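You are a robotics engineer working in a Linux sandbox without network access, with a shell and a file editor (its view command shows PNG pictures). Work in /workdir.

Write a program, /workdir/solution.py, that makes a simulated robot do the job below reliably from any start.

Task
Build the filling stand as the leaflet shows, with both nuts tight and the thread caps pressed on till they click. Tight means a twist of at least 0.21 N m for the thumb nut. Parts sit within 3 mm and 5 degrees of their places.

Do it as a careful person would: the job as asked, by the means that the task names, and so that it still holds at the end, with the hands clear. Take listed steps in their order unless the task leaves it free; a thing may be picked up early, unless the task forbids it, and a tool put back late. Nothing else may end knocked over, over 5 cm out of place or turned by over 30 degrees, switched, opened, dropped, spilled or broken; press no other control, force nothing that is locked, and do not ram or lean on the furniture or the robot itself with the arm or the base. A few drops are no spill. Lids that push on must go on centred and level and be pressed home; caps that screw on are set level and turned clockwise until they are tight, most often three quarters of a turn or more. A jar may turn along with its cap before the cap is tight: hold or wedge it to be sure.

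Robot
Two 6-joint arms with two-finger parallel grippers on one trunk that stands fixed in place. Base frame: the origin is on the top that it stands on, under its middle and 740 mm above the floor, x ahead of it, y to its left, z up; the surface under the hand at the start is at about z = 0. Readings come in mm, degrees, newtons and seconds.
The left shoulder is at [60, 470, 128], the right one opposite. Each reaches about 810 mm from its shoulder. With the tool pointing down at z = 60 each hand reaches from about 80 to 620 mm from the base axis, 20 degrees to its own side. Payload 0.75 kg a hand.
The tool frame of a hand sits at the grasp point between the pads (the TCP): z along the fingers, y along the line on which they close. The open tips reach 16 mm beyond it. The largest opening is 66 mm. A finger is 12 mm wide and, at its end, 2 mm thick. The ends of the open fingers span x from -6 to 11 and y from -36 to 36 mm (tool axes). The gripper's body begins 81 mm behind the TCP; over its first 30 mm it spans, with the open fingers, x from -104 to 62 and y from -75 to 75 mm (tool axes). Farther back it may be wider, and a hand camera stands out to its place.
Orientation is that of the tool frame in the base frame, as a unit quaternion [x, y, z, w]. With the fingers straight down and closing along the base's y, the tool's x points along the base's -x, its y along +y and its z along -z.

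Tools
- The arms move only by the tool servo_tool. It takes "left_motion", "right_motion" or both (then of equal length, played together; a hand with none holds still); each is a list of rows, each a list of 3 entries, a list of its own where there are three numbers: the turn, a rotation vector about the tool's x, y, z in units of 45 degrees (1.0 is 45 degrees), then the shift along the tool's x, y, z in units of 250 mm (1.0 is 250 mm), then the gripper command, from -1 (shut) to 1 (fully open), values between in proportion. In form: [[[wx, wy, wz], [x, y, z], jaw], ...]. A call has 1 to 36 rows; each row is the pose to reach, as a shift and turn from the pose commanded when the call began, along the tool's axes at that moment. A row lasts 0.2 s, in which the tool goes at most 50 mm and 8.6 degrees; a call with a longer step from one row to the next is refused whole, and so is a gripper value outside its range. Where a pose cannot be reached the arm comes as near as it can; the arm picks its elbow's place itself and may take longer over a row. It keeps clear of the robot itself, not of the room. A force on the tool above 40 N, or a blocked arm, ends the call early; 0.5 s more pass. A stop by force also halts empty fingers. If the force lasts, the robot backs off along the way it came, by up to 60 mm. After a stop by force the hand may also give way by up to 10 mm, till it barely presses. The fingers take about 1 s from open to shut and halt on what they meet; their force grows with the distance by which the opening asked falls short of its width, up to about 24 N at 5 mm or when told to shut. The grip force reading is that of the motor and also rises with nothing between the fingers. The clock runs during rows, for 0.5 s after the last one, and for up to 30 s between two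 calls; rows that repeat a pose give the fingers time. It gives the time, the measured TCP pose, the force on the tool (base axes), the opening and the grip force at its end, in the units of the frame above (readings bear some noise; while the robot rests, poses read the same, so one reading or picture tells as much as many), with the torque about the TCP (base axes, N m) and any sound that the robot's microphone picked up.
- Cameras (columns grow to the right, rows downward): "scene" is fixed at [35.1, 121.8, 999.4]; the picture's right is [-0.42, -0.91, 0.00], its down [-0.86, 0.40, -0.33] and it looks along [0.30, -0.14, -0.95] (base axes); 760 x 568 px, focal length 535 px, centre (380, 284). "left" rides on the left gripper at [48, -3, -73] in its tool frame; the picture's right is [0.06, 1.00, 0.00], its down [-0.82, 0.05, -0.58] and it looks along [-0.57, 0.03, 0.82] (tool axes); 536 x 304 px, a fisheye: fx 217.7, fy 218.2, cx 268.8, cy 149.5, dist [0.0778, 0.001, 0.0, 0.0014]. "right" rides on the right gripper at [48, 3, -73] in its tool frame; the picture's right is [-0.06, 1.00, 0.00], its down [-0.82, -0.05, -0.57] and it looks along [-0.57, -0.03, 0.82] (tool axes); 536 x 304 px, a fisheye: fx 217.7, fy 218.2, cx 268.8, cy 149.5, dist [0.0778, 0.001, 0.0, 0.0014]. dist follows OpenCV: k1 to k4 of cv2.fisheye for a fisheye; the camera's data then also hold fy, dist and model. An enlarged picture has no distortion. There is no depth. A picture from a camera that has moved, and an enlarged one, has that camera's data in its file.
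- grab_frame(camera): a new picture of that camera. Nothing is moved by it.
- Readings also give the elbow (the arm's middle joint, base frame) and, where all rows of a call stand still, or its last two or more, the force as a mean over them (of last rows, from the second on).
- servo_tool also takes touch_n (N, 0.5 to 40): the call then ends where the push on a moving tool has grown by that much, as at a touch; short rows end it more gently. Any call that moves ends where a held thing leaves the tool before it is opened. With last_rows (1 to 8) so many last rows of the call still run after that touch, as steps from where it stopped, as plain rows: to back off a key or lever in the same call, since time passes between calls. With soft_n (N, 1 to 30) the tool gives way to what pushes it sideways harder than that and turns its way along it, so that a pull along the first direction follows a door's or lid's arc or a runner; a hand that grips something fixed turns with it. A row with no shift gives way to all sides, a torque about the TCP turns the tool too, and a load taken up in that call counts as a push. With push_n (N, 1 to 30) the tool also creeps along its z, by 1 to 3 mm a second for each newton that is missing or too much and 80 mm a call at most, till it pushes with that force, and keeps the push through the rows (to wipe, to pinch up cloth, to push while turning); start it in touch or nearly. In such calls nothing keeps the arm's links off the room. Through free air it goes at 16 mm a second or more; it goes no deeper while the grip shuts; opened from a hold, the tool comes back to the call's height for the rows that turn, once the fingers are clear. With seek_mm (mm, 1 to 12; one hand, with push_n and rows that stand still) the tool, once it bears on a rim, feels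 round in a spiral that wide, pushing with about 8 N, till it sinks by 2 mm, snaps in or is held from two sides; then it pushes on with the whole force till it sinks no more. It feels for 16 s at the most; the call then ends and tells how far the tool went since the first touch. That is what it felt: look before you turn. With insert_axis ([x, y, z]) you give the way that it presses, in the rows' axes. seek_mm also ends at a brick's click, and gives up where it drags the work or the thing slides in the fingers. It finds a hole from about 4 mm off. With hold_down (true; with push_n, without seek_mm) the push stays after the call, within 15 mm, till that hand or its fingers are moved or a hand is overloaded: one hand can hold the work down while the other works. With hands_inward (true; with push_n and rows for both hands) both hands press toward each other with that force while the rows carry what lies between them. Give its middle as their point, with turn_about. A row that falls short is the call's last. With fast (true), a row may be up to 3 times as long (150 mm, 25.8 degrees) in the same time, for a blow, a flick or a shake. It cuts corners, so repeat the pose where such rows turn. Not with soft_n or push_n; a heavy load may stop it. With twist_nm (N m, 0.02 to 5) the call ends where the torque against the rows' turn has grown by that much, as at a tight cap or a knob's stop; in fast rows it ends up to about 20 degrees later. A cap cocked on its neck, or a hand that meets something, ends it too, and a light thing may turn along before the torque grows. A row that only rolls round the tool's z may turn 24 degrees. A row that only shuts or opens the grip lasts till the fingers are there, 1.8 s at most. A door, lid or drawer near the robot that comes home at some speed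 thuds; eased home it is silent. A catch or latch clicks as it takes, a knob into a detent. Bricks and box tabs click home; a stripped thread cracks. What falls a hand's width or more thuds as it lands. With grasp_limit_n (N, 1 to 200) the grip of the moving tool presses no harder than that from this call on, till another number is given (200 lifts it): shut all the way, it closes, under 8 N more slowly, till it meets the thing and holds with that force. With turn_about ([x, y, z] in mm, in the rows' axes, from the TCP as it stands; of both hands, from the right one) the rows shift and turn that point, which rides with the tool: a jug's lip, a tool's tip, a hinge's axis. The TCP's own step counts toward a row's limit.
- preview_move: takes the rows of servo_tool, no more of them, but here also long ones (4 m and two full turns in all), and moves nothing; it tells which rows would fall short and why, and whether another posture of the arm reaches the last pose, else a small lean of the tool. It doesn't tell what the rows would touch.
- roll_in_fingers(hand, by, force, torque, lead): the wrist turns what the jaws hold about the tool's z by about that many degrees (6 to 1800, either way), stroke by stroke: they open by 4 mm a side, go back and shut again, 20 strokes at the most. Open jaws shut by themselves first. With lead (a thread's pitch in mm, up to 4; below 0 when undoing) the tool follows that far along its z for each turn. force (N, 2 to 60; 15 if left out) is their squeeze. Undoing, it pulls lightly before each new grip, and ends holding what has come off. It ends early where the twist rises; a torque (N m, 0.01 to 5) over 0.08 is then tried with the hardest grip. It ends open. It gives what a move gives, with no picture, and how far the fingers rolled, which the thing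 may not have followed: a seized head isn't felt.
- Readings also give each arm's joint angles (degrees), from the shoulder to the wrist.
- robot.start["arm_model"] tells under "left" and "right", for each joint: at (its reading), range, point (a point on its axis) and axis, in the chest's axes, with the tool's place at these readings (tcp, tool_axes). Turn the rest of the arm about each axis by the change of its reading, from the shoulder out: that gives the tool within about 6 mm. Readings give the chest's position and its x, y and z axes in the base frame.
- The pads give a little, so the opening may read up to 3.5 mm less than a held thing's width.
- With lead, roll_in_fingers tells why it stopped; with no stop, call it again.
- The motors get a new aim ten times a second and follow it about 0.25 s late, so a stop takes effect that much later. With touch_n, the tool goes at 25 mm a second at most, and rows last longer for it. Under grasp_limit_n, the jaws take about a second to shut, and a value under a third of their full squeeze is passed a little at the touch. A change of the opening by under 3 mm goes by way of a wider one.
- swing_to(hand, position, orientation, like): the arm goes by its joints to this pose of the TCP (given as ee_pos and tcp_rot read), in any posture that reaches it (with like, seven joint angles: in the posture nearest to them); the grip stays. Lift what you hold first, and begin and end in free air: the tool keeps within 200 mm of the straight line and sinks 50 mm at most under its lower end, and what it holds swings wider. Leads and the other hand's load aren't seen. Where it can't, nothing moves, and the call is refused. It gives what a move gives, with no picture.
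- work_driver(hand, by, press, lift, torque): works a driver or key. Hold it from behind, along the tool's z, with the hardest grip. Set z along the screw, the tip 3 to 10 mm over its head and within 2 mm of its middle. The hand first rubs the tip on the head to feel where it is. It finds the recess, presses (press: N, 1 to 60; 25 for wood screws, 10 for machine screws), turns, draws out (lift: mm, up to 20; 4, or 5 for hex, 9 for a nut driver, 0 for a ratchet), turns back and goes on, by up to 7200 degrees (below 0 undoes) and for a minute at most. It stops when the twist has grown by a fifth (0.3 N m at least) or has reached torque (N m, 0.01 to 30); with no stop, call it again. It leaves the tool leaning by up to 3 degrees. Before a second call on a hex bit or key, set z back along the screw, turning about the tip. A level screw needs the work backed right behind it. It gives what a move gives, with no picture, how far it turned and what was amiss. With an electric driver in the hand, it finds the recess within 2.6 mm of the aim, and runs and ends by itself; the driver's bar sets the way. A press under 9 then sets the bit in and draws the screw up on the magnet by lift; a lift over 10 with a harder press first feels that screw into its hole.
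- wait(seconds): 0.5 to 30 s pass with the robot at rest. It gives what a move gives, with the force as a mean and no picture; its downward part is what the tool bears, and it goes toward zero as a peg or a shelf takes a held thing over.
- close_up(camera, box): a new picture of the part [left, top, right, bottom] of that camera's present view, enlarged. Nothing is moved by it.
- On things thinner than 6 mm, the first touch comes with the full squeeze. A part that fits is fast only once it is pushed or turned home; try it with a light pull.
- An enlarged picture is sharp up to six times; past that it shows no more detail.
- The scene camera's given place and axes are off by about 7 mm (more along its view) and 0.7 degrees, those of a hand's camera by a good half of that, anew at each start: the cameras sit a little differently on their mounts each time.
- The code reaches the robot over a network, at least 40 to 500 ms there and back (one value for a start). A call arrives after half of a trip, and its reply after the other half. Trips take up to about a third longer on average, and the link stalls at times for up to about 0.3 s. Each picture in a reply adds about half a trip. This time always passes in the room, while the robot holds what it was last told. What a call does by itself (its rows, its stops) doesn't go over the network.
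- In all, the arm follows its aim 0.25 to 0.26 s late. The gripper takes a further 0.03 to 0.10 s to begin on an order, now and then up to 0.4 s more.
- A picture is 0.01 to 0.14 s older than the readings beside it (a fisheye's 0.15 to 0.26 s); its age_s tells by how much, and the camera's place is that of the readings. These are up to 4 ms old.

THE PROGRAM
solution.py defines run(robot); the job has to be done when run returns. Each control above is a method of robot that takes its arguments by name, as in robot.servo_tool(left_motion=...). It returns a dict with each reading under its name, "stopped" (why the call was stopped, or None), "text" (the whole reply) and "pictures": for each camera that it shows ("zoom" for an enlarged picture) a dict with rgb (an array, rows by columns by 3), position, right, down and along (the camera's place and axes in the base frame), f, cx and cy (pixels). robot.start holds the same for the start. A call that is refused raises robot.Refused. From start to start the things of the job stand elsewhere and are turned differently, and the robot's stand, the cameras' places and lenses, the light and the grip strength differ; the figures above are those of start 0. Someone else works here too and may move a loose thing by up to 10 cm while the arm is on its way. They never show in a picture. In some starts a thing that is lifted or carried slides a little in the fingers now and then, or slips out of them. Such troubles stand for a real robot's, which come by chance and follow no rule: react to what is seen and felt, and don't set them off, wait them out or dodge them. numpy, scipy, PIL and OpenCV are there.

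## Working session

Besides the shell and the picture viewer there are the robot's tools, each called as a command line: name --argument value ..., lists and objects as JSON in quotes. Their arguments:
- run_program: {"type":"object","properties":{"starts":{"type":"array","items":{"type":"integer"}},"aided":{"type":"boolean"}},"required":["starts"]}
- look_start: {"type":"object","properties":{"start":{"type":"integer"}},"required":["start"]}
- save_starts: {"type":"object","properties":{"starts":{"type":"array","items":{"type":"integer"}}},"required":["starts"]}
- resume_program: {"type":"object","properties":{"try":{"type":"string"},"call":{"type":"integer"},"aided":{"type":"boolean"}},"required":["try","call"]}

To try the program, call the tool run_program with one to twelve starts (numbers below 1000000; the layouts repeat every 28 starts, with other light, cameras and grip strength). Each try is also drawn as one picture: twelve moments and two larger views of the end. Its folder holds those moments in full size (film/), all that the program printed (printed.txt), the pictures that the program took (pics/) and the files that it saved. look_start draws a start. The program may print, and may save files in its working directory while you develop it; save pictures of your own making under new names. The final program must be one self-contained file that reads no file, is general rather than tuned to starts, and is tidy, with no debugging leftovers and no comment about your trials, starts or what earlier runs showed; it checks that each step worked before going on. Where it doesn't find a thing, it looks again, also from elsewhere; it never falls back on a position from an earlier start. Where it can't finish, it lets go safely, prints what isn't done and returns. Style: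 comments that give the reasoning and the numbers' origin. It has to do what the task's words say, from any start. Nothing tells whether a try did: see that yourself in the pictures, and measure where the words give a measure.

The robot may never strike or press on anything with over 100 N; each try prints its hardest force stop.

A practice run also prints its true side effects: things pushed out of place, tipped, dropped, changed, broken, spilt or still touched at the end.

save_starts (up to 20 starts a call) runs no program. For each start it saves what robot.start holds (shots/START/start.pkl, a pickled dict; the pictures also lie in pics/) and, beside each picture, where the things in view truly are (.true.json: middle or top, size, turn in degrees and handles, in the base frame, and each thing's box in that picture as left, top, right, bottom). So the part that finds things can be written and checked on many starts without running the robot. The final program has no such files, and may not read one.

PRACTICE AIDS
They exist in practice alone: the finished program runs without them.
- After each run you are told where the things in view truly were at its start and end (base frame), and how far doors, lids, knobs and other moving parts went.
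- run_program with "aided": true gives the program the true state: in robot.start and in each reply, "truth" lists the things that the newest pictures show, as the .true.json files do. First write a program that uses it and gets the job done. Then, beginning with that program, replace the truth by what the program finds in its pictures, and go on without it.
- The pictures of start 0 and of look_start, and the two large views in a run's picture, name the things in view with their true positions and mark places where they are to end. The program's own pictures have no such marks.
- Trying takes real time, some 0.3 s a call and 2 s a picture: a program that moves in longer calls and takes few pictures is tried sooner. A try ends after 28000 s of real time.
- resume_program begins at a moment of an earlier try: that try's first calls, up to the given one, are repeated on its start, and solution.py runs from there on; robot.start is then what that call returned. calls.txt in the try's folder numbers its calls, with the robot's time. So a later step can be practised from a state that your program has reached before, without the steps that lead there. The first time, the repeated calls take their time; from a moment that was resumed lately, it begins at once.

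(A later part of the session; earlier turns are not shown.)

```bash
cd /workdir; cat src/a_geometry.py src/b_arm.py
```

```text
"""Builds the filling stand: tray, bottles, spacers, rail, nuts, caps, funnels, strainers, lids.

The arms' readings are off by millimetres and degrees, the fits have half a millimetre of play.
So one Kalman filter holds the errors of arms and cameras together with the poses of all parts,
and is fed by fitting the parts' edges to pictures. Every step is planned against that model,
aimed from a last close picture, and checked before the next begins. Units: mm, radians, N.
"""
import collections
import contextlib
import functools
import itertools

import cv2
import numpy as np
from scipy import ndimage
from scipy.spatial import ConvexHull
from scipy.spatial.transform import Rotation

DEG = np.pi / 180
X, Y, Z = np.eye(3)
norm = np.linalg.norm


class Trouble(Exception):
    """A step did not work out; the text tells what was seen or felt."""


# ------------------------------------------------------------------------------------ geometry

def turn(axis, angle):
    """Rotation matrices about axis 0, 1 or 2, for an array of angles."""
    angle = np.asarray(angle, float)
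    R = np.zeros(angle.shape + (3, 3))
    i, j = (axis + 1) % 3, (axis + 2) % 3
    R[..., axis, axis] = 1
    R[..., i, i] = R[..., j, j] = np.cos(angle)
    R[..., j, i] = np.sin(angle)
    R[..., i, j] = -R[..., j, i]
    return R


def pose(p=(0, 0, 0), R=np.eye(3)):
    p = np.asarray(p, float)
    T = np.zeros(np.broadcast_shapes(p.shape[:-1], R.shape[:-2]) + (4, 4))
    T[..., :3, :3], T[..., :3, 3], T[..., 3, 3] = R, p, 1
    return T


def inv(T):
    R = np.swapaxes(T[..., :3, :3], -1, -2)
    return pose(-(R @ T[..., :3, 3:])[..., 0], R)


def carry(T, points):
    return points @ np.swapaxes(T[..., :3, :3], -1, -2) + T[..., None, :3, 3]


def raised(T, dz):
    return pose(np.multiply.outer(dz, Z)) @ T


def from_twist(v):
    """The pose of six numbers: a shift and a rotation vector."""
    return pose(v[..., :3], Rotation.from_rotvec(v[..., 3:]).as_matrix())


def to_twist(T):
    return np.concatenate([T[..., :3, 3], Rotation.from_matrix(T[..., :3, :3]).as_rotvec()], -1)


def unit(v):
    return v / (norm(v, axis=-1, keepdims=True) + 1e-12)


def between(a, b):
    """The angle between two directions."""
    return np.arccos(np.clip(np.sum(unit(a) * unit(b), -1), -1, 1))


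def pointing_down(heading, lean=0.0, roll=0.0):
    """Tool axes: the camera looks toward the heading, and the fingers lean that way."""
    return turn(2, heading) @ turn(1, -np.asarray(lean)) @ turn(0, roll) @ np.diag([-1.0, 1, -1])


# ---------------------------------------------------------------------------------------- arms

# Link lengths and joint ranges, from robot.start["arm_model"]. The ranges are cut by a few
# degrees, and the elbow's so that it never straightens (at 11 degrees), where it can't steer.
UPPER_ARM, FOREARM, HAND = np.array([59.55, 0, 300]), 300.0, 199.7
LOWEST = np.array([-170, -95, 22, -170, -100, -170]) * DEG
HIGHEST = np.array([170, 66, 172, 170, 122, 170]) * DEG
WIDEST = 66.0
# How far each joint trails its aim (degrees, measured): by friction against the way it moves, by
# more friction per 400 mm of the hand's lever, and by sag per such lever. Arm.learn refines them.
TRAIL = np.array([[0.17, 0, 0], [0.25, 0.75, 1.15], [0.35, 0.2, 0.45], [0.2, 0, 1.3], [0.24, 0, 1.3], [0.22, 0, 0]]) * DEG
# A joint at rest sticks. A pulse of one row moves it by 2/3 of what it has beyond so many times its friction.
BREAKAWAY, PULSE_GAIN = np.array([1.8, 1.45, 1.5, 1.65, 1.75, 1.6]), 0.67


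class Arm:
    """One arm, in joint angles as they are read; World knows how these differ from the truth."""

    def __init__(self, robot, side):
        self.robot, self.side = robot, side
        self.out = 1 if side == "left" else -1
        self.shoulder = np.array([60.0, 470 * self.out, 128])
        self.load, self.held = None, 0.0            # the part in the fingers, and its width there
        self.trail, self.trail_doubt = TRAIL.copy(), np.tile(np.diag([0.05, 0.07, 0.1]) ** 2 * DEG ** 2, (6, 1, 1))
        self.breakaway = np.c_[BREAKAWAY, BREAKAWAY]
        self.read(robot.start)
        self.opening, self.aim, self.hold = self.width, None, None

    def chain(self, q):
        """Elbow, wrist, the forearm's axes and the tool's pose."""
        swivel = turn(2, q[..., 0])
        elbow = self.shoulder + swivel @ turn(1, q[..., 1]) @ UPPER_ARM
        fore = swivel @ turn(1, q[..., 1] + q[..., 2])
        wrist = elbow + FOREARM * fore[..., 2]
        R = fore @ turn(2, q[..., 3]) @ turn(1, q[..., 4]) @ turn(2, q[..., 5])
        return elbow, wrist, fore, pose(wrist + HAND * R[..., 2], R)

    def tool(self, q):
        return self.chain(q)[3]

    def jacobian(self, q, point=np.zeros(3)):
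        """Per joint (rows), how a point of the tool shifts and how the tool turns."""
        elbow, wrist, fore, T = self.chain(q)
        pitch = (fore @ turn(2, q[..., 3]))[..., 1]
        axes = np.stack([Z + 0 * elbow, fore[..., 1], fore[..., 1], fore[..., 2], pitch, T[..., :3, 2]], -2)
        pivots = np.stack([self.shoulder + 0 * elbow] * 2 + [elbow] + [wrist] * 3, -2)
        return np.concatenate([np.cross(axes, carry(T, point[None]) - pivots), axes], -1)

    def lever(self, q):
        """The lever of the hand's weight (100 mm behind the TCP) at each joint, in 400 mm."""
        return self.jacobian(q, -100 * Z)[..., 2] / 400

    def solve(self, T):
        """Joint angles for tool poses, with the elbow up and the wrist bent down; NaN out of reach."""
        d = T[..., :3, 3] - HAND * T[..., :3, 2] - self.shoulder
        out, up = np.hypot(d[..., 0], d[..., 1]), d[..., 2]
        upper, crank = norm(UPPER_ARM), np.arctan2(UPPER_ARM[0], UPPER_ARM[2])
        cosine = (out ** 2 + up ** 2 - upper ** 2 - FOREARM ** 2) / (2 * upper * FOREARM)
        fold = np.arccos(np.where(abs(cosine) < 1, cosine, np.nan))
        rise = np.arctan2(out, up) - np.arctan2(FOREARM * np.sin(fold), upper + FOREARM * cosine)
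        swivel = np.arctan2(d[..., 1], d[..., 0])
        M = turn(1, -rise - fold) @ turn(2, -swivel) @ T[..., :3, :3]
        return np.stack([swivel, rise - crank, fold + crank, np.arctan2(M[..., 1, 2], M[..., 0, 2]),
                         np.arccos(np.clip(M[..., 2, 2], -1, 1)), np.arctan2(M[..., 2, 1], -M[..., 2, 0])], -1)

    def read(self, reply):
        """Takes in a reply. Angles come rounded to 0.1 degree, nearly a millimetre at the
        tool, so they are blended with the TCP's pose, which comes to 0.1 mm."""
        get = lambda name: np.array(reply[f"{self.side}_{name}"], float)
        q = np.delete(get("joint angles"), 2) * DEG
        q[[0, 3, 5]] *= -self.out
        T, J = self.tool(q), self.jacobian(q)
        spin = Rotation.from_quat(get("tcp_rot")) * Rotation.from_matrix(T[:3, :3].T)
        miss = np.r_[get("ee_pos") - T[:3, 3], spin.as_rotvec()]
        weighted = J / np.repeat([0.08, 0.08 * DEG], 3) ** 2
        self.q = q + np.linalg.solve(weighted @ J.T + np.eye(6) / (0.05 * DEG) ** 2, weighted @ miss)
        self.width = float(get("gripper_width"))
        self.twist = -get("wrist_torque") @ T[:3, 2]        # N m, against a clockwise turn
        self.heard = reply.get("heard")

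    def resting_aim(self, q):
        """The aim under which the joints stay at q with no urge to either side."""
        return q + self.trail[:, 2] * self.lever(q)

    def friction(self, q):
        return self.trail[:, 0] + self.trail[:, 1] * abs(self.lever(q))

    def regain_aim(self):
        """Rows count from the last aim, which no reading tells and which a stop or a push
        changes. A swing to where the tool already is makes it known again."""
        self.aim = self.resting_aim(self.q)
        T, like = self.tool(self.aim), self.aim / DEG
        like[[0, 3, 5]] *= -self.out
        with contextlib.suppress(self.robot.Refused):
            self.read(self.robot.swing_to(hand=self.side, position=T[:3, 3].tolist(), like=np.insert(like, 2, 0).tolist(),
                                          orientation=Rotation.from_matrix(T[:3, :3]).as_quat().tolist()))

    def send(self, aims, **options):
        """Plays a list of joint aims, one a row; returns why it was stopped, or None."""
        for first in range(0, len(aims), 36):
            part = np.array(aims[first:first + 36])
            steps = to_twist(inv(self.tool(self.aim)) @ self.tool(part))
            jaw = float(np.clip(2 * self.opening / WIDEST - 1, -1, 1))
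            rows = [[(s[3:] / (45 * DEG)).tolist(), (s[:3] / 250).tolist(), jaw] for s in steps]
            try:
                reply = self.robot.servo_tool(**{self.side + "_motion": rows}, **options)
            except self.robot.Refused as refusal:
                self.regain_aim()
                return f"refused: {refusal}"
            self.aim = part[-1]
            self.read(reply)
            if reply["stopped"] or "push_n" in options:
                self.regain_aim()
                self.heard = reply.get("heard") or self.heard
                return reply["stopped"]
        return None

    def follow(self, path, step=36.0):
        """Moves through joint waypoints at so many mm a row (a degree counts as 6 mm, which
        keeps a row under its 8.6 degrees). Each joint's aim leads by what the joint will trail."""
        path = np.vstack([self.q, path])
        fine = np.vstack([np.linspace(a, b, 12, endpoint=False) for a, b in zip(path, path[1:])] + [path[-1]])
        T = self.tool(fine)
        moves = to_twist(inv(T[:-1]) @ T[1:])
        lengths = np.maximum(norm(moves[:, :3], axis=1), 6 / DEG * np.maximum(
            norm(moves[:, 3:], axis=1), abs(np.diff(fine, axis=0)).max(1)))
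        way = np.r_[0, np.cumsum(lengths + 1e-9)]
        pace = np.ones(int(np.ceil(way[-1] / step)) + 2)
        pace[[0, -1]] = 0.35                     # easing in and out spares the grip a jerk
        marks = np.cumsum(pace) / pace.sum() * way[-1]
        q = np.stack([np.interp(marks, way, joint) for joint in fine.T], -1)
        heading = np.clip(np.gradient(np.vstack([self.q, q]), axis=0)[1:] * len(q) / (0.3 * DEG), -1, 1)
        aims = self.resting_aim(q) + self.friction(q) * heading
        rows = []
        for a, b in zip([self.aim, *aims], aims):        # where a lead changes sides, a row may get too long
            shift, spin = norm(to_twist(inv(self.tool(a)) @ self.tool(b)).reshape(2, 3), axis=1)
            rows += list(np.linspace(a, b, 2 + int(max(shift / 47, spin / (8.2 * DEG))))[1:])
        stopped = self.send([*rows, aims[-1], self.resting_aim(q[-1])])
        if not stopped:
            self.learn(aims[-1], heading[-1], abs(path[-1] - path[-2]) > 1.5 * DEG)
        return stopped

    def roll(self, to, step, leaning=0.0, **options):
        """Turns the last joint alone, while the shoulder leans down with a share of its friction."""
        first = np.r_[self.resting_aim(self.q)[:3], self.aim[3:5], self.q[5]]
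        first[1] += leaning * self.friction(self.q)[1]
        return self.send(np.linspace(first, np.r_[first[:5], to], 2 + int(abs(to - first[5]) / step)), **options)

    def aim_big_joints_at_rest(self):
        """A big joint that a move has left at the verge of slipping would be shaken loose by the next pulse."""
        self.hold = np.r_[self.resting_aim(self.q)[:3], self.aim[3:]]

    def nudge(self, change, free=True):
        """Small joint steps, by a pulse. What it takes to break loose differs with the joint,
        the way and the load, so in free air that is corrected by how far the joint went."""
        if free:
            self.aim_big_joints_at_rest()
        before, way = self.q, np.sign(change) * (abs(change) > 0.03 * DEG)
        index, friction = (np.arange(6), np.int_(way > 0)), self.friction(before)
        pulse = self.resting_aim(before) + way * self.breakaway[index] * friction + change / PULSE_GAIN
        stopped = self.send(np.where(way, [pulse, self.resting_aim(before + change)], self.hold))
        if free:
            short = way * (before + change - self.q) / friction + 0.2 * abs(way) * (way * (self.q - before) < 0.04 * DEG)
            self.breakaway[index] = np.clip(self.breakaway[index] + 0.6 * short, 0.6 * BREAKAWAY, 1.6 * BREAKAWAY)
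        return stopped

    def grip(self, opening, **options):
        self.opening = opening
        return self.send([self.aim], **options)

    def learn(self, aim, heading, moved):
        """Recursive least squares on how far each joint that moved has stayed behind."""
        for j, (way, lever) in enumerate(zip(heading, self.lever(self.q))):
            terms, P = np.array([way, way * abs(lever), lever]), self.trail_doubt[j]
            surprise = aim[j] - self.q[j] - terms @ self.trail[j]
            if moved[j] and abs(surprise) < 1.0 * DEG:
                gain = P @ terms / (terms @ P @ terms + (0.25 * DEG) ** 2)
                self.trail[j] += gain * surprise
                P -= np.outer(gain, terms @ P)
```

```bash
cd /workdir; cat src/c_shapes.py src/d_view.py
```

```text
# -------------------------------------------------------------------------------------- shapes

class Solid:
    """A convex body as planes. Slanted planes that only touch it are added, so that the
    largest height over the planes is close to the true distance at corners too."""

    def __init__(self, points):
        self.points = np.array(points, float)
        slanted = unit(np.array([v for v in itertools.product((-1.0, 0, 1), repeat=3) if any(v)]))
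        normals = np.unique(np.vstack([ConvexHull(self.points).equations[:, :3], slanted]).round(3), axis=0)
        self.normals, self.offsets = normals, (self.points @ normals.T).max(0)
        self.middle = (self.points.min(0) + self.points.max(0)) / 2
        self.radius = norm(self.points - self.middle, axis=1).max()

    def distance(self, points):
        return (points @ self.normals.T - self.offsets).max(-1)

    def hides(self, points, eye, grown):
        """Whether the line of sight from each point to the eye passes through it."""
        here = points @ self.normals.T - self.offsets - grown
        there = self.normals @ eye - self.offsets - grown
        crossing = here / (here - there + 1e-9)
        enters, leaves = np.where(here > 0, crossing, 0).max(1), np.where(there > 0, crossing, 1).min(1)
        return (enters < leaves) & ~((here > 0) & (there > 0)).any(1)


def block(xs, ys, zs):
    return Solid(list(itertools.product(xs, ys, zs)))


def circle(r, z, x=0.0, count=16):
    a = (np.arange(count) + 0.5) * 2 * np.pi / count
    return np.c_[x + r * np.cos(a), r * np.sin(a), z + 0 * a]


def segment(a, b, spacing=4.0):
    """Edge samples are rows of a point and the piece of edge that it stands for."""
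    a, b = np.array(a, float), np.array(b, float)
    count = max(3, int(norm(b - a) / spacing))
    return np.c_[a + np.outer(np.arange(count) + 0.5, b - a) / count, np.tile((b - a) / count, (count, 1))]


def ring(r, z, x=0.0):
    points = circle(r, z, x, count=max(24, int(2 * r)))
    return np.c_[points, (np.roll(points, -1, 0) - np.roll(points, 1, 0)) / 2]


class Shape:
    """A part in its own axes (z up, origin under its middle): edges to see, solids to avoid.
    rings: (r, z, x); cones: (r0, z0, r1, z1, x), with outlines; boxes: three (from, to);
    behind: boxes that show no edges; mouth: the radius of an opening in its top. A clear part has
    folds: rings (r, z) that show only as its outline, with the degrees by which the faces below and above look up."""

    def __init__(self, rings=(), cones=(), boxes=(), behind=(), folds=(), mouth=0):
        self.cones, self.boxes, self.folds, self.clear, self.mouth = cones, boxes, folds, bool(folds), mouth
        self.solids = [block(*box) for box in (*boxes, *behind)]
        self.solids += [Solid(np.vstack([circle(r0, z0, *x), circle(r1, z1, *x)])) for r0, z0, r1, z1, *x in cones]
        edges = [ring(*numbers) for numbers in rings]
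        for box in boxes:
            corners = np.array(list(itertools.product(*box)), float)
            edges += [segment(a, b, 6) for a, b in itertools.combinations(corners, 2) if (a != b).sum() == 1]
        self.edges = edges
        points = np.vstack([solid.points for solid in self.solids])
        self.height, self.reach = points[:, 2].max(), norm(points[:, :2], axis=1).max()
        self.widest = max(cones, key=lambda cone: cone[0] + cone[2], default=(0, 0, 0, 0))[:4]
        self.heart = Z * (self.widest[1] + self.widest[3]) / 2
        # Points all over the surface stand in for the part while it is carried.
        self.skin = np.vstack([e[::2, :3] for e in edges[len(rings):]] + [
            circle(r0 + t * (r1 - r0), z0 + t * (z1 - z0), *x, count=10)
            for r0, z0, r1, z1, *x in cones for t in np.linspace(0, 1, 2 + int((z1 - z0) / 30))])

    def outlines(self, eye):
        """The lines along which the cones and folds turn away from the eye."""
        found = []
        for r, z, *faces in self.folds:
            edge = ring(r, z)
            facing = [(edge[:, :2] @ eye[:2] / r - r) * np.cos(up * DEG) + (eye[2] - z) * np.sin(up * DEG) for up in faces]
            found.append(edge[facing[0] * facing[1] < 0])
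        for r0, z0, r1, z1, *x in self.cones:
            axis = X * sum(x)
            away = eye - axis
            cosine = (r0 + (r1 - r0) * (eye[2] - z0) / (z1 - z0)) / (norm(away[:2]) + 1e-9)
            lines = []
            for side in (1, -1) if abs(cosine) < 0.95 else ():
                out = turn(2, np.arctan2(away[1], away[0]) + side * np.arccos(cosine)) @ X
                lines.append(segment(axis + r0 * out + z0 * Z, axis + r1 * out + z1 * Z, 3))
            found.append(np.vstack(lines) if lines else np.zeros((0, 6)))
        return found

    def seen_from(self, eye):
        edges = np.vstack(self.edges + self.outlines(eye))
        for solid in () if self.clear else self.solids:
            edges = edges[~solid.hides(edges[:, :3], eye, -0.1)]
        return edges


# Sizes of the parts, measured in enlarged pictures from many sides.
POSTS, PINS, POCKETS = (-128.0, 128.0), (-104.0, 104.0), (-68.0, 0.0, 68.0)
PLATE, PIN_TOP, SHOULDER, STUD_TOP = 14.0, 38.0, 133.5, 221.3
SHAPES = {
    "leaflet": Shape(boxes=[((-210, 210), (0, 3), (0, 320))], behind=[((-205, 205), (3, 170), (0, 300))]),
    "base": Shape(
        rings=[(r, z, x) for x in POSTS for r, z in ((8, PLATE), (8, SHOULDER), (3.5, STUD_TOP))],
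        cones=[(r, z0, r, z1, x) for x in POSTS for r, z0, z1 in ((8, PLATE, SHOULDER), (4, SHOULDER, STUD_TOP))]
        + [(3, PLATE, 3, PIN_TOP - 4, x) for x in PINS],
        boxes=[((-150, 150), (-45, 45), (0, PLATE))]),
    "tray": Shape(rings=[(25.4, 22, x) for x in POCKETS] + [(3.5, 22, x) for x in PINS],
                  boxes=[((-113, 113), (-29.5, 29.5), (0, 22))]),
    "rail": Shape(rings=[(12.1, 8, x) for x in POCKETS] + [(4.5, 8, x) for x in POSTS],
                  boxes=[((-145, 145), (-20, 20), (0, 8))]),
    "bottle": Shape(rings=[(12.6, 129), (15.8, 135), (13.3, 153)], folds=[(24, 1, -90, 0), (24.2, 114, 0, 35)],
                    cones=[(24.5, 0, 24.5, 114), (24.2, 114, 14, 130), (13.2, 135, 13.2, 154)]),
    "spacer": Shape(rings=[(9, 0), (9, 50), (4.75, 50)], cones=[(9, 0, 9, 50)]),
    "nut": Shape(rings=[(13.9, 6), (13.9, 16), (4.5, 16)], cones=[(8, 0, 8, 6), (13.9, 6, 13.9, 16)]),
    "cap": Shape(rings=[(8, 0), (8, 12)], cones=[(8, 0, 8, 12)]),
    "funnel": Shape(rings=[(5, 0), (16.3, 31), (28, 53), (28, 78), (25, 78)],
                    cones=[(5, 0, 6.5, 19), (10.8, 22, 10.8, 31), (16.3, 31, 16.3, 33), (14, 33, 28, 53), (28, 53, 28, 78)],
                    mouth=24.5),
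    "strainer": Shape(rings=[(24.3, 0), (24.3, 8.5), (5.6, 18)], cones=[(24.3, 0, 24.3, 8.5), (5.7, 8.5, 5.7, 18)]),
    "lid": Shape(rings=[(29, 6), (29, 9), (7.2, 9), (7.2, 25.5)],
                 cones=[(24, 0, 24, 6), (29, 6, 29, 9), (7.2, 9, 7.2, 25.5)]),
}

# The gripper in tool axes, from side views. A finger is a wedge: its y counts from half the
# opening, and its inner face slants away from the other finger.
FINGER = np.array([[x, y, z] for z, xs, ys in ((16, (-3.5, 9.5), (0, 2)), (-28, (-21, 19), (5, 24)),
                                               (-46, (-29, 25), (7, 28)), (-72, (-21, 19), (7, 28)))
                   for x in xs for y in ys], float)
FINGERS = {side: Solid(FINGER * [1, side, 1]) for side in (1, -1)}
HAND_SOLIDS = [block((-25, 25), (-75, 75), (-100, -72)), block((-104, 30), (-28, 28), (-135, -88)),
               block((-30, 30), (-32, 32), (-225, -100))]
FOREARM_SOLID = block((-35, 35), (-40, 40), (-30, FOREARM))
UPPER_ARM_SOLID = block((-35, 85), (-50, 50), (0, 330))
# The same as balls (x, y, z, radius), to measure how far the moving arm is from the solids.
FINGER_BALLS = np.array([(x, y, z, r) for z, y, r, xs in (
    (14, 1.5, 2, (-2, 3, 8)), (8, 3, 2.5, (-4, 3, 9)), (0, 5.5, 4, (-6, 2, 9)), (-11, 9, 6, (-9, 10)),
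    (-26, 14, 10, (-11, 10)), (-45, 17, 12, (-18, 0, 15)), (-62, 17, 12, (-10, 10))) for x in xs], float)
BODY_BALLS = np.array([(x, y, -85, 17) for x in (-10, 10) for y in (-62, -38, -13, 13, 38, 62)]
                      + [(50, 0, -82, 13), (31, 0, -87, 12), (-86, 9, -113, 25), (-86, -9, -113, 25),
                         (-45, 0, -115, 25), (-10, 0, -120, 36), (0, 0, -160, 38), (0, 0, -200, 42)], float)


def arm_solids(arm, q, width):
    """Poses and solids of an arm, the fingers first."""
    elbow, _, fore, T = arm.chain(q)
    return ([(T @ pose(side * width / 2 * Y), solid) for side, solid in FINGERS.items()]
            + [(T, solid) for solid in HAND_SOLIDS]
            + [(pose(elbow, fore), FOREARM_SOLID), (pose(arm.shoulder, turn(2, q[0]) @ turn(1, q[1])), UPPER_ARM_SOLID)])


def arm_balls(arm, q, width):
    """Middles and radii of an arm's balls, the fingers first, for an array of postures."""
    elbow, wrist, _, T = arm.chain(q)
    finger = FINGER_BALLS + [0, width / 2, 0, 0]
    hand = np.vstack([finger, finger * [1, -1, 1, 1], BODY_BALLS])
    along = np.linspace(0.15, 1, 6)[:, None]
    forearm = wrist[..., None, :] + along * (elbow - wrist)[..., None, :]
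    return np.concatenate([carry(T, hand[:, :3]), forearm], -2), np.r_[hand[:, 3], [42.0] * 6]


# ------------------------------------------------------------------------------------ pictures

def camera_pose(picture):
    axes = np.array([picture["right"], picture["down"], picture["along"]]).T
    return pose(picture["position"], Rotation.from_matrix(axes).as_matrix())


def sample(image, uv):
    """Bilinear look-up of an array of pixel places; zero outside."""
    count = uv.size // 2
    places = np.zeros((count // 512 + 1, 512, 2), np.float32)       # remap takes maps of limited size
    places.reshape(-1, 2)[:count] = uv.reshape(-1, 2)
    values = cv2.remap(image, places, None, cv2.INTER_LINEAR).reshape((-1,) + image.shape[2:])
    return values[:count].reshape(uv.shape[:-1] + image.shape[2:])


def along_edges(field, u, v):
    """From an edge field: 1 where an edge runs along (u, v), -1 across, 0 on plain or busy ground."""
    return (field[..., 0] * (v * v - u * u) - 2 * field[..., 1] * u * v) / (u * u + v * v + 1e-9)


class View:
    """A picture without distortion. For a hand's camera, q and width are the arm's state."""

    def __init__(self, picture, arm=None, q=None, width=None):
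        self.arm, self.q, self.width = arm, q, width
        self.others, self.free, self.bare = [], None, None
        self.given = self.T = camera_pose(picture)
        self.f, self.centre = picture["f"], np.array([picture["cx"], picture["cy"]]) - 0.5
        if "rgb" in picture:
            lab = cv2.cvtColor(np.asarray(picture["rgb"], np.float32) / 255, cv2.COLOR_RGB2Lab)
            self.lab = cv2.GaussianBlur(lab, (0, 0), 0.6)
            self.size = np.array(lab.shape[1::-1])
            # Edges as a field of doubled angles, so that their sign doesn't count. It saturates
            # at a few times the picture's grain: a clear bottle's edge counts like a dark one.
            gx, gy = cv2.Sobel(self.lab, -1, 1, 0) / 8, cv2.Sobel(self.lab, -1, 0, 1) / 8
            field = np.dstack([(gx * gx - gy * gy).sum(2), 2 * (gx * gy).sum(2)])
            strength = norm(field, axis=2, keepdims=True)
            self.faint = max(0.8, 3 * np.sqrt(np.quantile(strength[::4, ::4], 0.3)))
            self.field = field / (strength + np.float32(self.faint ** 2))

    def pixels(self, points):
        """Where points given in the camera's axes appear."""
        return points[..., :2] * (self.f / np.maximum(points[..., 2:], 1e-3)) + self.centre

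    def project(self, points):
        return self.pixels((points - self.T[:3, 3]) @ self.T[:3, :3])

    def inside(self, uv):
        return ((uv > 3) & (uv < self.size - 4)).all(-1)

    def agreement(self, uv, tangents, blur):
        return along_edges(sample(cv2.GaussianBlur(self.field, (0, 0), blur), uv), tangents[..., 0], tangents[..., 1])

    def nearest_edges(self, uv, normals, reach):
        """The way along each normal to the best edge within reach, and how clear that is."""
        steps = np.arange(-int(reach) - 2, int(reach) + 3)
        line = uv[:, None] + steps[:, None] * normals[:, None]
        along = normals[:, None, ::-1] * [1, -1]
        profile = sum(sample(self.lab, line + k * along) for k in (-1, 0, 1)) / 3
        slope = norm(profile[:, 2:] - profile[:, :-2], axis=2) / 2
        before, peak, after, steps = slope[:, :-2], slope[:, 1:-1], slope[:, 2:], steps[2:-2]
        merit = (peak >= before) * (peak > after) * np.sqrt(peak) * np.exp(-(steps / reach) ** 2)
        best = np.arange(len(uv)), merit.argmax(1)
        before, peak, after = before[best], peak[best], after[best]
        way = steps[best[1]] + np.clip((before - after) / np.minimum(2 * (before - 2 * peak + after), -1e-6), -1, 1)
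        clear = along_edges(sample(self.field, uv + way[:, None] * normals), normals[:, 1], -normals[:, 0])
        return way, np.maximum(clear, 0) ** 2 * (merit[best] > 0)
```

```bash
cd /workdir; cat src/e_world.py
```

```text
# --------------------------------------------------------------------------------------- world

def spread(xy, z, tilt, spin=0.0):
    """Standard deviations of a pose's six numbers, from millimetres and degrees."""
    return np.array([xy, xy, z, tilt * DEG, tilt * DEG, spin * DEG])


# An arm's readings are off by a constant in each joint (most at the wrist), by a sag that grows
# with the lever, by a small rest that changes over some 40 degrees of travel, and by where its
# foot truly stands. The cameras' doubts are those that the robot's description gives.
OFFSET_DOUBT = np.array([0.7, 0.6, 0.6, 2.0, 2.0, 2.4]) * DEG
SAG_DOUBT, DRIFT_DOUBT, DRIFT_LENGTH = np.full(6, 0.3 * DEG), np.full(6, 0.1 * DEG), 40 * DEG
FOOT_DOUBT, MOUNT_DOUBT, SCENE_DOUBT = spread(6, 2, 0.2), spread(2.8, 5, 0.35, 0.35), spread(6, 10, 0.6, 0.6)
Errors = collections.namedtuple("Errors", "offset sag drift foot mount")


class Part:
    """A thing whose pose is a part of the filter's state. It rests on the table (holder None),
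    on another part, or in an arm's hand, and T is its pose on that holder (None if lost).
    sure: it was there when last looked for; seated: it is in a seat; fast: tight or clicked."""

    def __init__(self, kind, slots):
        self.kind, self.shape, self.slots = kind, SHAPES[kind], slots
        self.holder = self.T = self.hue = self.pivot = None
        self.sure, self.seated, self.fast = True, False, False


class World:
    """The Kalman filter over the errors of arms and cameras and the poses of all parts."""

    def __init__(self, arms, start):
        self.arms, self.parts, self.dice = arms, [], np.random.default_rng(0)
        self.x, self.P = np.zeros(0), np.zeros((0, 0))
        self.clutter = None
        self.scene = self.new_slots(SCENE_DOUBT)
        self.errors, self.mounts, self.drifted_at = {}, {}, {}
        for arm in arms:
            self.errors[arm] = Errors(*map(self.new_slots, (OFFSET_DOUBT, SAG_DOUBT, DRIFT_DOUBT, FOOT_DOUBT, MOUNT_DOUBT)))
            self.mounts[arm] = inv(arm.tool(arm.q)) @ camera_pose(start["pictures"][arm.side])
            self.drifted_at[arm] = arm.q

    def new_slots(self, doubt):
        slots = len(self.x) + np.arange(6)
        self.x, self.P = np.pad(self.x, (0, 6)), np.pad(self.P, (0, 6))
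        self.P[slots, slots] = doubt ** 2
        return slots

    def add(self, kind):
        self.parts.append(Part(kind, self.new_slots(np.zeros(6))))
        return self.parts[-1]

    def placed(self):
        """The parts whose place is known."""
        known = lambda part: part.T is not None and (not isinstance(part.holder, Part) or known(part.holder))
        return [part for part in self.parts if known(part)]

    def stand(self):
        """The base, and what has been put on it."""
        return [part for part in self.placed() if part.kind == "base" or isinstance(part.holder, Part)]

    def put(self, part, T, doubt, holder=None, pivot=np.zeros(3)):
        """Starts the part's estimate anew, at a pose on its holder; if it tilts, then about the pivot."""
        part.T, part.holder, part.pivot = T, holder, pivot
        self.x[part.slots] = self.P[part.slots] = self.P[:, part.slots] = 0
        self.P[part.slots, part.slots] = doubt ** 2

    def unsettle(self, part, doubt):
        self.P[part.slots, part.slots] += doubt ** 2

    def true_joints(self, arm, q, x=None):
        x, slots = self.x if x is None else x, self.errors[arm]
        return q + x[..., slots.offset] + x[..., slots.drift] + x[..., slots.sag] * arm.lever(q)

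    def foot(self, arm, x=None):
        shift = from_twist((self.x if x is None else x)[..., self.errors[arm].foot])
        return pose(arm.shoulder) @ shift @ pose(-arm.shoulder)

    def tool(self, arm, q=None, x=None):
        """Where the tool truly is when the joints read q."""
        return self.foot(arm, x) @ arm.tool(self.true_joints(arm, arm.q if q is None else q, x))

    def posture(self, arm, T):
        """What the joints must read so that the tool truly is at T; NaN if they can't."""
        q = arm.solve(inv(self.foot(arm)) @ T)
        q = 2 * q - self.true_joints(arm, q)
        return np.where(((q > LOWEST) & (q < HIGHEST)).all(-1, keepdims=True), q, np.nan)

    def arm_solids(self, arm, x=None):
        foot = self.foot(arm, x)
        return [(foot @ T, solid) for T, solid in arm_solids(arm, self.true_joints(arm, arm.q, x), arm.width)]

    def camera(self, view, x):
        if view.arm is None:
            return view.given @ from_twist(x[..., self.scene])
        return self.tool(view.arm, view.q, x) @ self.mounts[view.arm] @ from_twist(x[..., self.errors[view.arm].mount])

    def on_holder(self, part, x=None):
        return part.T @ pose(part.pivot) @ from_twist((self.x if x is None else x)[..., part.slots]) @ pose(-part.pivot)

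    def where(self, part, x=None):
        T = self.on_holder(part, x)
        if isinstance(part.holder, Arm):
            return self.tool(part.holder, None, x) @ T
        return self.where(part.holder, x) @ T if part.holder else T

    def view(self, picture, arm=None):
        if arm is None:
            view = View(picture)
        else:
            # The camera's place is read more finely than the tool's, and at the picture's time.
            q = arm.q
            for _ in range(2):
                T = arm.tool(q)
                miss = to_twist(inv(T) @ camera_pose(picture) @ inv(self.mounts[arm])).reshape(2, 3) @ T[:3, :3].T
                weighted = arm.jacobian(q) * np.repeat([1, 100.0 ** 2], 3)
                q = q + np.linalg.solve(weighted @ arm.jacobian(q).T + 25 * np.eye(6), weighted @ miss.ravel())
            arm.q = q
            view = View(picture, arm, q, arm.width)
        view.T = self.camera(view, self.x)
        view.others = [solid for other in self.arms if other is not arm for solid in self.arm_solids(other)]
        return view

    def screens(self, view, x=None):
        """The arms as they stood in the picture; of the camera's own arm only the fingers show."""
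        if view.arm is None:
            return view.others
        T = self.tool(view.arm, view.q, x)
        return view.others + [(T @ pose(side * view.width / 2 * Y), solid) for side, solid in FINGERS.items()]

    def solids(self, parts, x=None):
        return [(T, solid) for part in parts for T in [self.where(part, x)] for solid in part.shape.solids]

    def from_clutter(self, points):
        return self.clutter.distance(points) if self.clutter else np.full(len(points), np.inf)

    def vacant(self, points):
        """Which points lie in no known part."""
        return np.all([solid.distance(carry(inv(T), points)) > 1 for T, solid in self.solids(self.placed())], 0)

    def visible(self, view, points, x=None, but=()):
        """Which points (base frame) are in the picture and behind no arm or opaque part."""
        eye, seen = view.T[:3, 3], view.inside(view.project(points))
        rays = unit(points - eye)
        # The arms are grown a little, as their edges must not be taken for those of a part.
        screens = [(T, solid, 1.0, None) for T, solid in self.screens(view, x)]
        screens += [(T, solid, -0.1, p.shape) for p in self.placed() if not p.shape.clear and p not in but for T, solid in self.solids([p], x)]
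        for T, solid, grown, shape in screens:
            to = carry(T, solid.middle[None])[0] - eye
            near = np.flatnonzero(seen & (to @ to - (rays @ to) ** 2 < (solid.radius + 2) ** 2))
            if len(near):
                own, own_eye = carry(inv(T), points[near]), carry(inv(T), eye[None])[0]
                seen[near] = ~solid.hides(own, own_eye, grown)
                if shape and shape.mouth:
                    at_top = own + (own_eye - own) * (shape.height - own[:, 2:]) / (own_eye[2] - own[:, 2:])
                    seen[near] |= (np.maximum(norm(at_top[:, :2], axis=1), norm(own[:, :2], axis=1)) < shape.mouth) & (own[:, 2] > shape.widest[1])
        return seen

    def edges(self, view, parts, x):
        """Each part's edge samples that this view should show."""
        view.T = self.camera(view, x)
        poses = [self.where(part, x) for part in parts]
        edges = [part.shape.seen_from((inv(T) @ view.T)[:3, 3]) for part, T in zip(parts, poses)]
        seen = self.visible(view, np.vstack([carry(T, e[:, :3]) for T, e in zip(poses, edges)]), x)
        return [e[s] for e, s in zip(edges, np.split(seen, np.cumsum([len(e) for e in edges])))]

    def relative(self, view, parts, x):
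        back = inv(self.camera(view, x))
        return np.stack([back @ self.where(part, x) for part in parts], -3)

    def linearise(self, view, parts, x):
        """The parts' poses in the camera's axes, and how their twists depend on the state."""
        T = self.relative(view, parts, np.vstack([x, x + 1e-5 * np.eye(len(x))]))
        D = inv(T[0]) @ T[1:] / 1e-5
        H = np.concatenate([D[..., :3, 3], (D[..., [2, 0, 1], [1, 2, 0]] - D[..., [1, 2, 0], [2, 0, 1]]) / 2], -1)
        return T[0], H.reshape(len(x), -1).T

    def drift(self, view):
        slots = self.errors[view.arm].drift
        kept = np.exp(-norm(view.q - self.drifted_at[view.arm]) / DRIFT_LENGTH)
        self.drifted_at[view.arm] = view.q
        self.x[slots] *= kept
        self.P[slots] *= kept
        self.P[:, slots] *= kept
        self.P[slots, slots] += (1 - kept ** 2) * DRIFT_DOUBT ** 2

    def rough_fit(self, view, parts):
        """Where the state's doubt spans more than a few pixels, the nearest edges are the wrong
        ones. So states are drawn within that doubt and bred on ever sharper edge fields."""
        H = self.linearise(view, parts, self.x)[1]
        scale = np.tile([1, 1, 1, 100, 100, 100], len(parts))[:, None] * H
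        sizes, ways = np.linalg.eigh(scale @ self.P @ scale.T)
        modes = (self.P @ scale.T @ ways[:, sizes > 0.01] / np.sqrt(sizes[sizes > 0.01])).T
        edges = self.edges(view, parts, self.x)
        thin = 1 + sum(map(len, edges)) // 220
        edges = [e[::thin] for e in edges]

        def pixels(draws, ahead=0.0):
            T = self.relative(view, parts, self.x + draws @ modes)
            return np.hstack([view.pixels(carry(T[:, i], e[:, :3] + ahead * e[:, 3:])) for i, e in enumerate(edges)])

        best = np.zeros((1, len(modes)))
        uv = pixels(best)
        if uv.shape[1] < 8 or not len(modes):
            return self.x
        tangents = pixels(best, 1.0) - uv
        weight = np.minimum(norm(tangents, axis=-1), 4)
        doubt = np.median(norm(pixels(self.dice.normal(size=(30, len(modes)))) - uv, axis=-1))
        jitter = 1.3
        while jitter * doubt > 1.6:
            count = 1200 if len(best) == 1 and doubt > 8 else 400
            draws = np.vstack([best, np.resize(best, (count, len(modes))) + jitter * self.dice.normal(size=(count, len(modes)))])
            blur = max(1.0, jitter * doubt / 8)
            merit = (view.agreement(pixels(draws), tangents, blur) * weight).sum(1) / weight.sum()
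            merit -= 0.004 * merit.max() * (draws ** 2).sum(1) * min(1, 6 / len(modes))
            best, jitter = draws[np.argsort(-merit)[:25]], jitter * 0.5
        return self.x + best[0] @ modes

    def fit(self, view, parts, least=0.0):
        """Fits the parts' edges to the picture. Gives each part's share of edges that were found
        (NaN if it is out of sight), and keeps the result unless a share is under `least`."""
        if view.arm:
            self.drift(view)
        x = self.rough_fit(view, parts)
        for step, reach in enumerate((5, 4, 3, 2.5, 2, 2)):
            if step % 2 == 0:
                edges = self.edges(view, parts, x)
                H = self.linearise(view, parts, x)[1]
                PH = self.P @ H.T
            information, pull, shares = np.zeros((len(H), len(H))), np.zeros(len(H)), np.full(len(parts), np.nan)
            for i, (T, e) in enumerate(zip(self.relative(view, parts, x), edges)):
                if len(e) < 8:
                    continue
                rows, way, weight, shares[i] = self.measure(view, T, e, reach)
                own = slice(6 * i, 6 * i + 6)
                information[own, own] = rows.T @ (rows * weight[:, None])
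                pull[own] = rows.T @ (weight * (way + rows @ H[own] @ (x - self.x)))
            gain = PH @ np.linalg.inv(np.eye(len(H)) + information @ H @ PH)
            x = self.x + gain @ pull
        if not (shares < least).any():
            self.x, self.P = x, self.P - gain @ information @ PH.T
            self.P = (self.P + self.P.T) / 2
        view.T = self.camera(view, self.x)
        return shares

    def refit(self, view, parts, suspects, least):
        """Like fit, but a suspect (part: doubt) that shows poorly is tried again with that doubt
        added, and taken to have shifted if it then shows clearly better."""
        x, P = self.x.copy(), self.P.copy()
        shares = self.fit(view, parts, least)
        for part, doubt in suspects.items():
            # The base hardly shows once it is built on, so tray and rail speak for it too.
            own = np.array([p is part or (p.holder is part and bool(p.shape.boxes)) for p in parts])
            mean = lambda shares: np.nansum(shares[own]) / max(np.isfinite(shares[own]).sum(), 1)
            if 0 < mean(shares) < 0.8:
                kept, self.x, self.P = (self.x, self.P), x.copy(), P.copy()
                self.unsettle(part, doubt)
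                wider, others = self.P.copy(), self.fit(view, parts, least)
                if mean(others) > max(mean(shares) + 0.12, 0.4):
                    shares, P = others, wider
                else:
                    self.x, self.P = kept
        return shares

    @staticmethod
    def measure(view, T, edges, reach):
        """Per edge sample: how a twist of the part moves it across the edge, how far off the
        edge was found, and the weight of that. Then the share of samples that lie on an edge."""
        points = carry(T, edges[:, :3])
        uv = view.pixels(points)
        tangents = view.pixels(points + edges[:, 3:] @ T[:3, :3].T) - uv
        normals = unit(tangents[:, ::-1] * [1, -1])
        zoom = view.f / points[:, 2:]
        across = (np.c_[normals, -(normals * points[:, :2]).sum(1) / points[:, 2]] * zoom) @ T[:3, :3]
        way, clear = view.nearest_edges(uv, normals, reach)
        # An edge is placed to 0.4 pixels and the model is true to 0.2 mm. Neighbouring samples
        # err alike, so a part counts as 25 independent ones at the most.
        noise = 0.4 ** 2 + (0.2 * zoom[:, 0]) ** 2
        length = np.minimum(norm(tangents, axis=1) / 6, 1)
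        weight = length * clear / (1 + way ** 2 / (noise * reach)) ** 2
        share = (length * np.minimum(2 * clear, 1) * (way ** 2 < 5 * noise)).sum() / length.sum() + 1e-6
        return np.c_[across, np.cross(edges[:, :3], across)], way, weight * min(1, 25 / (weight.sum() + 1e-9)) / noise, share
```

```bash
cd /workdir; cat src/f_find.py
```

```text
# ------------------------------------------------------------------------------------- finding

def grid(*ranges):
    return np.stack(np.meshgrid(*[np.arange(*r) for r in ranges], indexing="ij"), -1).reshape(-1, len(ranges))


def blocked(world, view, parts, grown):
    """The pixels that arms and these parts cover."""
    mask = np.zeros(view.size[::-1], np.uint8)
    for T, solid in world.screens(view) + world.solids(parts):
        points = carry(inv(view.T) @ T, solid.points)
        points = points[points[:, 2] > 5]
        if len(points) > 2:
            cv2.fillConvexPoly(mask, cv2.convexHull(np.clip(view.pixels(points), -9999, 9999).astype(np.int32)), 1)
    return cv2.dilate(mask, np.ones((2 * grown + 1,) * 2, np.uint8)) > 0


@functools.cache
def template(shape, azimuth, elevation, samples, lying):
    """Some of the edges that show from a direction, which is given in steps of 20 degrees.
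    Seen from the side, a part shows little but its silhouette."""
    eye = shape.heart + turn(2, azimuth * 20 * DEG) @ turn(1, -elevation * 20 * DEG) @ X * 600
    edges = shape.seen_from(eye)
    for solid in shape.solids if lying else ():
        edges = edges[~solid.hides(2 * edges[:, :3] - eye, eye, -0.8)]
    return edges[np.linspace(0, len(edges) - 1, min(samples, len(edges))).astype(int)].astype(np.float32)


def edge_evidence(views, shape, poses, slack, samples):
    """For each pose, how well the shape's edges show there, as a mean over the views that see
    it (about 1 at best), with `slack` mm of blur. Hopeless poses are dropped along the way."""
    total, count, alive = np.zeros(len(poses)), np.zeros(len(poses)), np.arange(len(poses))
    poses = poses.astype(np.float32)
    for view in views:
        back = inv(view.T).astype(np.float32)
        spots = carry(back, poses[alive, :3, 3])
        near = (spots[:, 2] > 20) & (abs(view.pixels(spots) - view.size / 2) < 0.5 * view.size + 0.2 * view.f).all(1)
        if not near.any():
            continue
        which, T = alive[near], back @ poses[alive[near]]
        eyes = -np.einsum("nij,ni->nj", T[:, :3, :3], T[:, :3, 3]) - shape.heart
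        angles = np.c_[np.arctan2(eyes[:, 1], eyes[:, 0]), np.pi / 2 - between(eyes, Z)]
        if not shape.boxes:                     # a round part is turned to face the camera
            T[:, :3, :3], angles[:, 0] = T[:, :3, :3] @ turn(2, angles[:, 0]), 0
        angles = np.round(angles / (20 * DEG))
        sides = angles @ [100, 1]
        blur, free = max(0.8, slack * view.f / np.median(T[:, 2, 3])), view.free[..., None]
        field = np.dstack([cv2.GaussianBlur(view.field * free, (0, 0), blur) * free * np.float32(np.hypot(1, 0.8 * blur)), free])
        for side in np.unique(sides):
            alike = np.flatnonzero(sides == side)
            edges = template(shape, *angles[alike[0]], samples, poses[0, 2, 2] < 0.7)
            for some in np.array_split(alike, 1 + len(alike) // 1500):
                ahead = [T[some, k, :3] @ edges[:, 3:].T for k in range(3)]
                x, y, z = (T[some, k, :3] @ edges[:, :3].T + T[some, k, 3:] for k in range(3))
                x, y = x / z.clip(1), y / z.clip(1)
                u, v = ahead[0] - x * ahead[2], ahead[1] - y * ahead[2]
                found = sample(field, np.dstack([x, y]) * np.float32(view.f) + np.float32(view.centre))
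                total[which[some]] += along_edges(found, u, v).mean(1)
                count[which[some]] += found[..., 2].mean(1)
        alive = alive[(count[alive] < 1.5) | (total[alive] > (0.22 - 0.2 / count[alive].clip(1)) * count[alive])]
    return total / (count + 0.7)


def best_places(views, shape, poses, places, steps, count, samples):
    """Tries all places, then a finer grid round the best ones; gives merits and poses."""
    merit = edge_evidence(views, shape, poses(places), steps[0] / 2, samples)
    near = places[peaks(places, merit, 20, count), None] + grid(*[(-step, 1.1 * step, step / 3) for step in steps])
    if not len(near):
        return []
    near = poses(near.reshape(-1, len(steps))).reshape(len(near), -1, 4, 4)
    merit = edge_evidence(views, shape, near.reshape(-1, 4, 4), 1.5, 2 * samples).reshape(len(near), -1)
    return sorted(((m.max(), T[m.argmax()]) for m, T in zip(merit, near)), key=lambda found: -found[0])


def peaks(places, merit, apart, count):
    """Indices of the best places that lie this far apart."""
    merit, found = merit.copy(), []
    while len(found) < count and merit.max(initial=0) > 0:
        found.append(merit.argmax())
        merit[norm(places[:, :2] - places[found[-1], :2], axis=1) < apart] = 0
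    return found


def looks(views, shape, T):
    """A round part's brightness against the table around it, its chroma and its hue."""
    _, z0, r1, z1 = shape.widest
    inner = carry(T, np.vstack([circle(0.7 * r1, z1), circle(0.5 * r1, (z0 + z1) / 2)]))
    outer = circle(max(shape.reach, shape.height / 3) + 14, 0, count=24) + inner.mean(0) * [1, 1, 0]
    found = []
    for view in views:
        uvs = [view.project(points) for points in (inner, outer)]
        uvs = [uv[view.inside(uv) & (sample(view.free, uv) > 0.5)] for uv in uvs]
        if len(uvs[0]) > 20 and len(uvs[1]) > 5:
            own, ground = (np.median(sample(view.lab, uv), 0) for uv in uvs)
            found.append([own[0] / ground[0], *own[1:]])
    brightness, a, b = np.median(found, 0) if found else [np.nan] * 3
    return brightness, np.hypot(a, b), np.arctan2(b, a)


# The loose parts in the order in which they are looked for, the plainest first, so that their
# edges are out of the way for the faint ones. How many there are, their brightness against the
# table, whether they are coloured, and the least edge evidence, about 2/3 of what they show.
LOOSE = {"funnel": (3, (0.2, 1.3), True, 0.6), "lid": (3, (0.4, 1.4), True, 0.6),
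         "spacer": (2, (0, 0.48), False, 0.45), "strainer": (3, (0.6, 1.5), False, 0.52),
         "cap": (2, (1.1, 2.5), False, 0.5), "nut": (2, (0.33, 1.05), False, 0.5),
         "bottle": (3, (0.65, 1.35), False, 0.36)}
VIVID = 20                  # chroma: the table shows up to 12, the coloured parts 28 and more
# A part that has fallen over: its axis' angle from upright, and the height of its origin.
LYING = {"funnel": (65 * DEG, 4.6), "bottle": (90 * DEG, 24.5), "spacer": (90 * DEG, 9.0)}
TABLE = (20, 700), (-570, 420)
# Parts stand level on the table, a funnel in its rack 2 mm higher; one that lies may rest on something.
STANDING, FALLEN = spread(2, 0.7, 0.3), spread(3, 2, 3)


def resting(kind, places):
    """Poses for rows of x, y (standing) or of x, y and heading (lying, with its middle at x, y)."""
    spots = np.c_[places[:, :2], np.zeros(len(places))]
    if places.shape[1] == 2:
        return pose(spots)
    angle, height = LYING[kind]
    R = turn(2, places[:, 2]) @ turn(1, angle)
    return pose(spots - R[..., 2] * [1, 1, 0] * SHAPES[kind].height / 2 + height * Z, R)


def mask_known(world, views):
    """Marks in each view what is still free to show an unknown part, and what is bare table."""
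    table = grid((*TABLE[0], 20), (*TABLE[1], 20), (0, 1, 1))
    # The leaflet is left out, as it is the ground behind the parts that lie against it.
    covering = [p for p in world.placed() if not p.shape.clear and p.kind != "leaflet"]
    for view in views:
        view.T = world.camera(view, world.x)
        view.free = np.float32(~blocked(world, view, covering, 2))
        if view.bare is None:
            uv = view.project(table)
            uv = uv[sample(view.free, uv) > 0.5]
            tint = view.lab[..., 1:] / (view.lab[..., :1] + 16)      # the same in light and shadow
            view.bare = np.zeros(view.size[::-1], bool)
            if len(uv) > 10:
                ground, light = np.median(sample(tint, uv), 0), np.median(sample(view.lab, uv)[:, 0])
                view.bare = (norm(tint - ground, axis=2) < 0.055) & (abs(view.lab[..., 0] / light - 1) < 0.45)


def votes(views, points, mask):
    """In how many views the mask holds at each point, and how many see that point at all."""
    found = np.zeros((len(points), 2))
    for view in views:
        found += sample(np.dstack([view.free * mask(view), view.free]), view.project(points))
    return found.T


def candidates(world, views, kind, region):
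    """Poses and hues that look like a part of this kind: standing ones first, the best first."""
    shape, (_, (dark, bright), coloured, least) = SHAPES[kind], LOOSE[kind]
    likely = lambda view: view.bare if shape.clear else ~view.bare & ((norm(view.lab[..., 1:], axis=2) > VIVID) == coloured)
    poses = functools.partial(resting, kind)
    for steps in [(4.0, 4.0)] + [(7.0, 7.0, 15 * DEG)] * (kind in LYING):
        mask_known(world, views)
        places = grid(*[(*span, step) for span, step in zip((*region, (0, 2 * np.pi)), steps)])
        hearts = carry(poses(places), shape.heart[None])[:, 0]
        yes, seen = votes(views, hearts, likely)
        keep = np.flatnonzero(yes > 0.3 + 0.35 * seen)
        for merit, T in best_places(views, shape, poses, places[keep[world.vacant(hearts[keep])]], steps, 15, 32):
            brightness, chroma, hue = looks(views, shape, T)
            if (merit > (least if len(steps) == 2 else 0.35) and dark < brightness < bright and (chroma > VIVID) == coloured
                    and world.vacant(carry(T, (shape.skin + shape.heart) / 2)).all()):
                yield T, hue


def try_pose(world, views, part, T, doubt, holder=None):
    """Fits a part that is not placed yet, from this pose on, in the pictures that show it largest.
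    True poses show over half of their edges (a bottle 0.4), false ones a third at the most."""
    before = world.x.copy(), world.P.copy()
    world.put(part, T, doubt, holder)
    heart = carry(world.where(part), part.shape.heart[None])
    views = [view for view in views if world.visible(view, heart, but=[part])[0]]
    shares = np.array([world.fit(view, [part])[0] for view in sorted(views, key=lambda v: norm(v.T[:3, 3] - heart) / v.f)[:6]])
    if np.isfinite(shares).any() and np.nanmedian(shares) > (0.34 if part.shape.clear else 0.45):
        return True
    (world.x, world.P), part.T = before, None
    return False


def find_loose(world, views, kind, region=TABLE):
    """Places those parts of this kind that the world has lost or not found yet."""
    alike = [part for part in world.parts if part.kind == kind]
    for T, hue in candidates(world, views, kind, region) if any(part.T is None for part in alike) else ():
        # Red and orange lie 20 degrees of hue apart.
        fitting = [part for part in alike if part.hue is not None and abs(hue - part.hue) < 10 * DEG]
        missing = [part for part in fitting or alike if part.T is None and (fitting or part.hue is None)]
        if missing and try_pose(world, views, missing[0], T, STANDING if T[2, 2] > 0.9 else FALLEN):
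            if LOOSE[kind][2] and missing[0].hue is None:
                missing[0].hue = hue
            if all(part.T is not None for part in alike):
                return


def find_flat(world, views, kind, region, askew):
    """The pose of the base, tray, rail or leaflet, or None. All lie across in front of the robot,
    within `askew` degrees; the rail rests on blocks or on the table, and the leaflet leans back."""
    places = grid((*region[0], 6), (*region[1], 10), ((-90 - askew) * DEG, (-89 + askew) * DEG, 3 * DEG))
    mask_known(world, views)
    for height, lean in {"rail": [(14, 0), (0, 0)], "leaflet": [(0, 29.5 * DEG)]}.get(kind, [(0, 0)]):
        poses = lambda g: pose(np.c_[g[:, :2], np.full(len(g), height)], turn(2, g[:, 2]) @ turn(0, -lean))
        found = best_places(views, SHAPES[kind], poses, places, (6.0, 10.0, 3 * DEG), 8, 80)
        if found and found[0][0] > 0.25:
            return found[0][1]
    return None


def colours_on_leaflet(world, views, leaflet):
    """The hues of the three discs in the panel "from above" (bottom right), from left to right."""
    mask_known(world, views)
    sheet = np.stack(np.meshgrid(np.arange(105.0, 210), [0.0], np.arange(10.0, 85), indexing="ij"), -1)[:, 0]
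    for view in views:
        uv = view.project(carry(world.where(leaflet), sheet))
        ab = sample(view.lab, uv)[..., 1:]
        vivid = cv2.morphologyEx(np.uint8(norm(ab, axis=2) > VIVID), cv2.MORPH_OPEN, np.ones((3, 3), np.uint8)) > 0
        across = np.flatnonzero(vivid.any(1))
        if (sample(view.free, uv) > 0.5).mean() > 0.95 and len(across) > 40:
            thirds = [np.median(ab[rows][vivid[rows]], 0) for rows in np.array_split(across, 3)]
            return [np.arctan2(b, a) for a, b in thirds]
    return None


class Clutter:
    """Other things on the table. A cell of space is filled if several pictures show something
    unknown there, hardly any shows the table behind it, and the cell below is filled too.
    That errs on the large side."""

    CORNER, COUNTS, CELL = np.array([0.0, -600, 15]), (76, 116, 15), 10.0

    def __init__(self, world, views):
        mask_known(world, views)
        strange, seen = votes(views, self.CORNER + self.CELL * grid(*[(0, n, 1) for n in self.COUNTS]), lambda view: ~view.bare)
        filled = np.logical_and.accumulate(((strange > 2.5) & (strange > 0.87 * seen)).reshape(self.COUNTS), axis=2)
        self.distances = np.float32(self.CELL * (ndimage.distance_transform_edt(~filled) - 0.5))

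    def distance(self, points):
        index = np.moveaxis((points - self.CORNER) / self.CELL, -1, 0)
        above = np.maximum(index[2] - self.COUNTS[2] + 1, 0) * self.CELL
        return np.hypot(ndimage.map_coordinates(self.distances, index, order=1, mode="nearest").clip(0), above)
```

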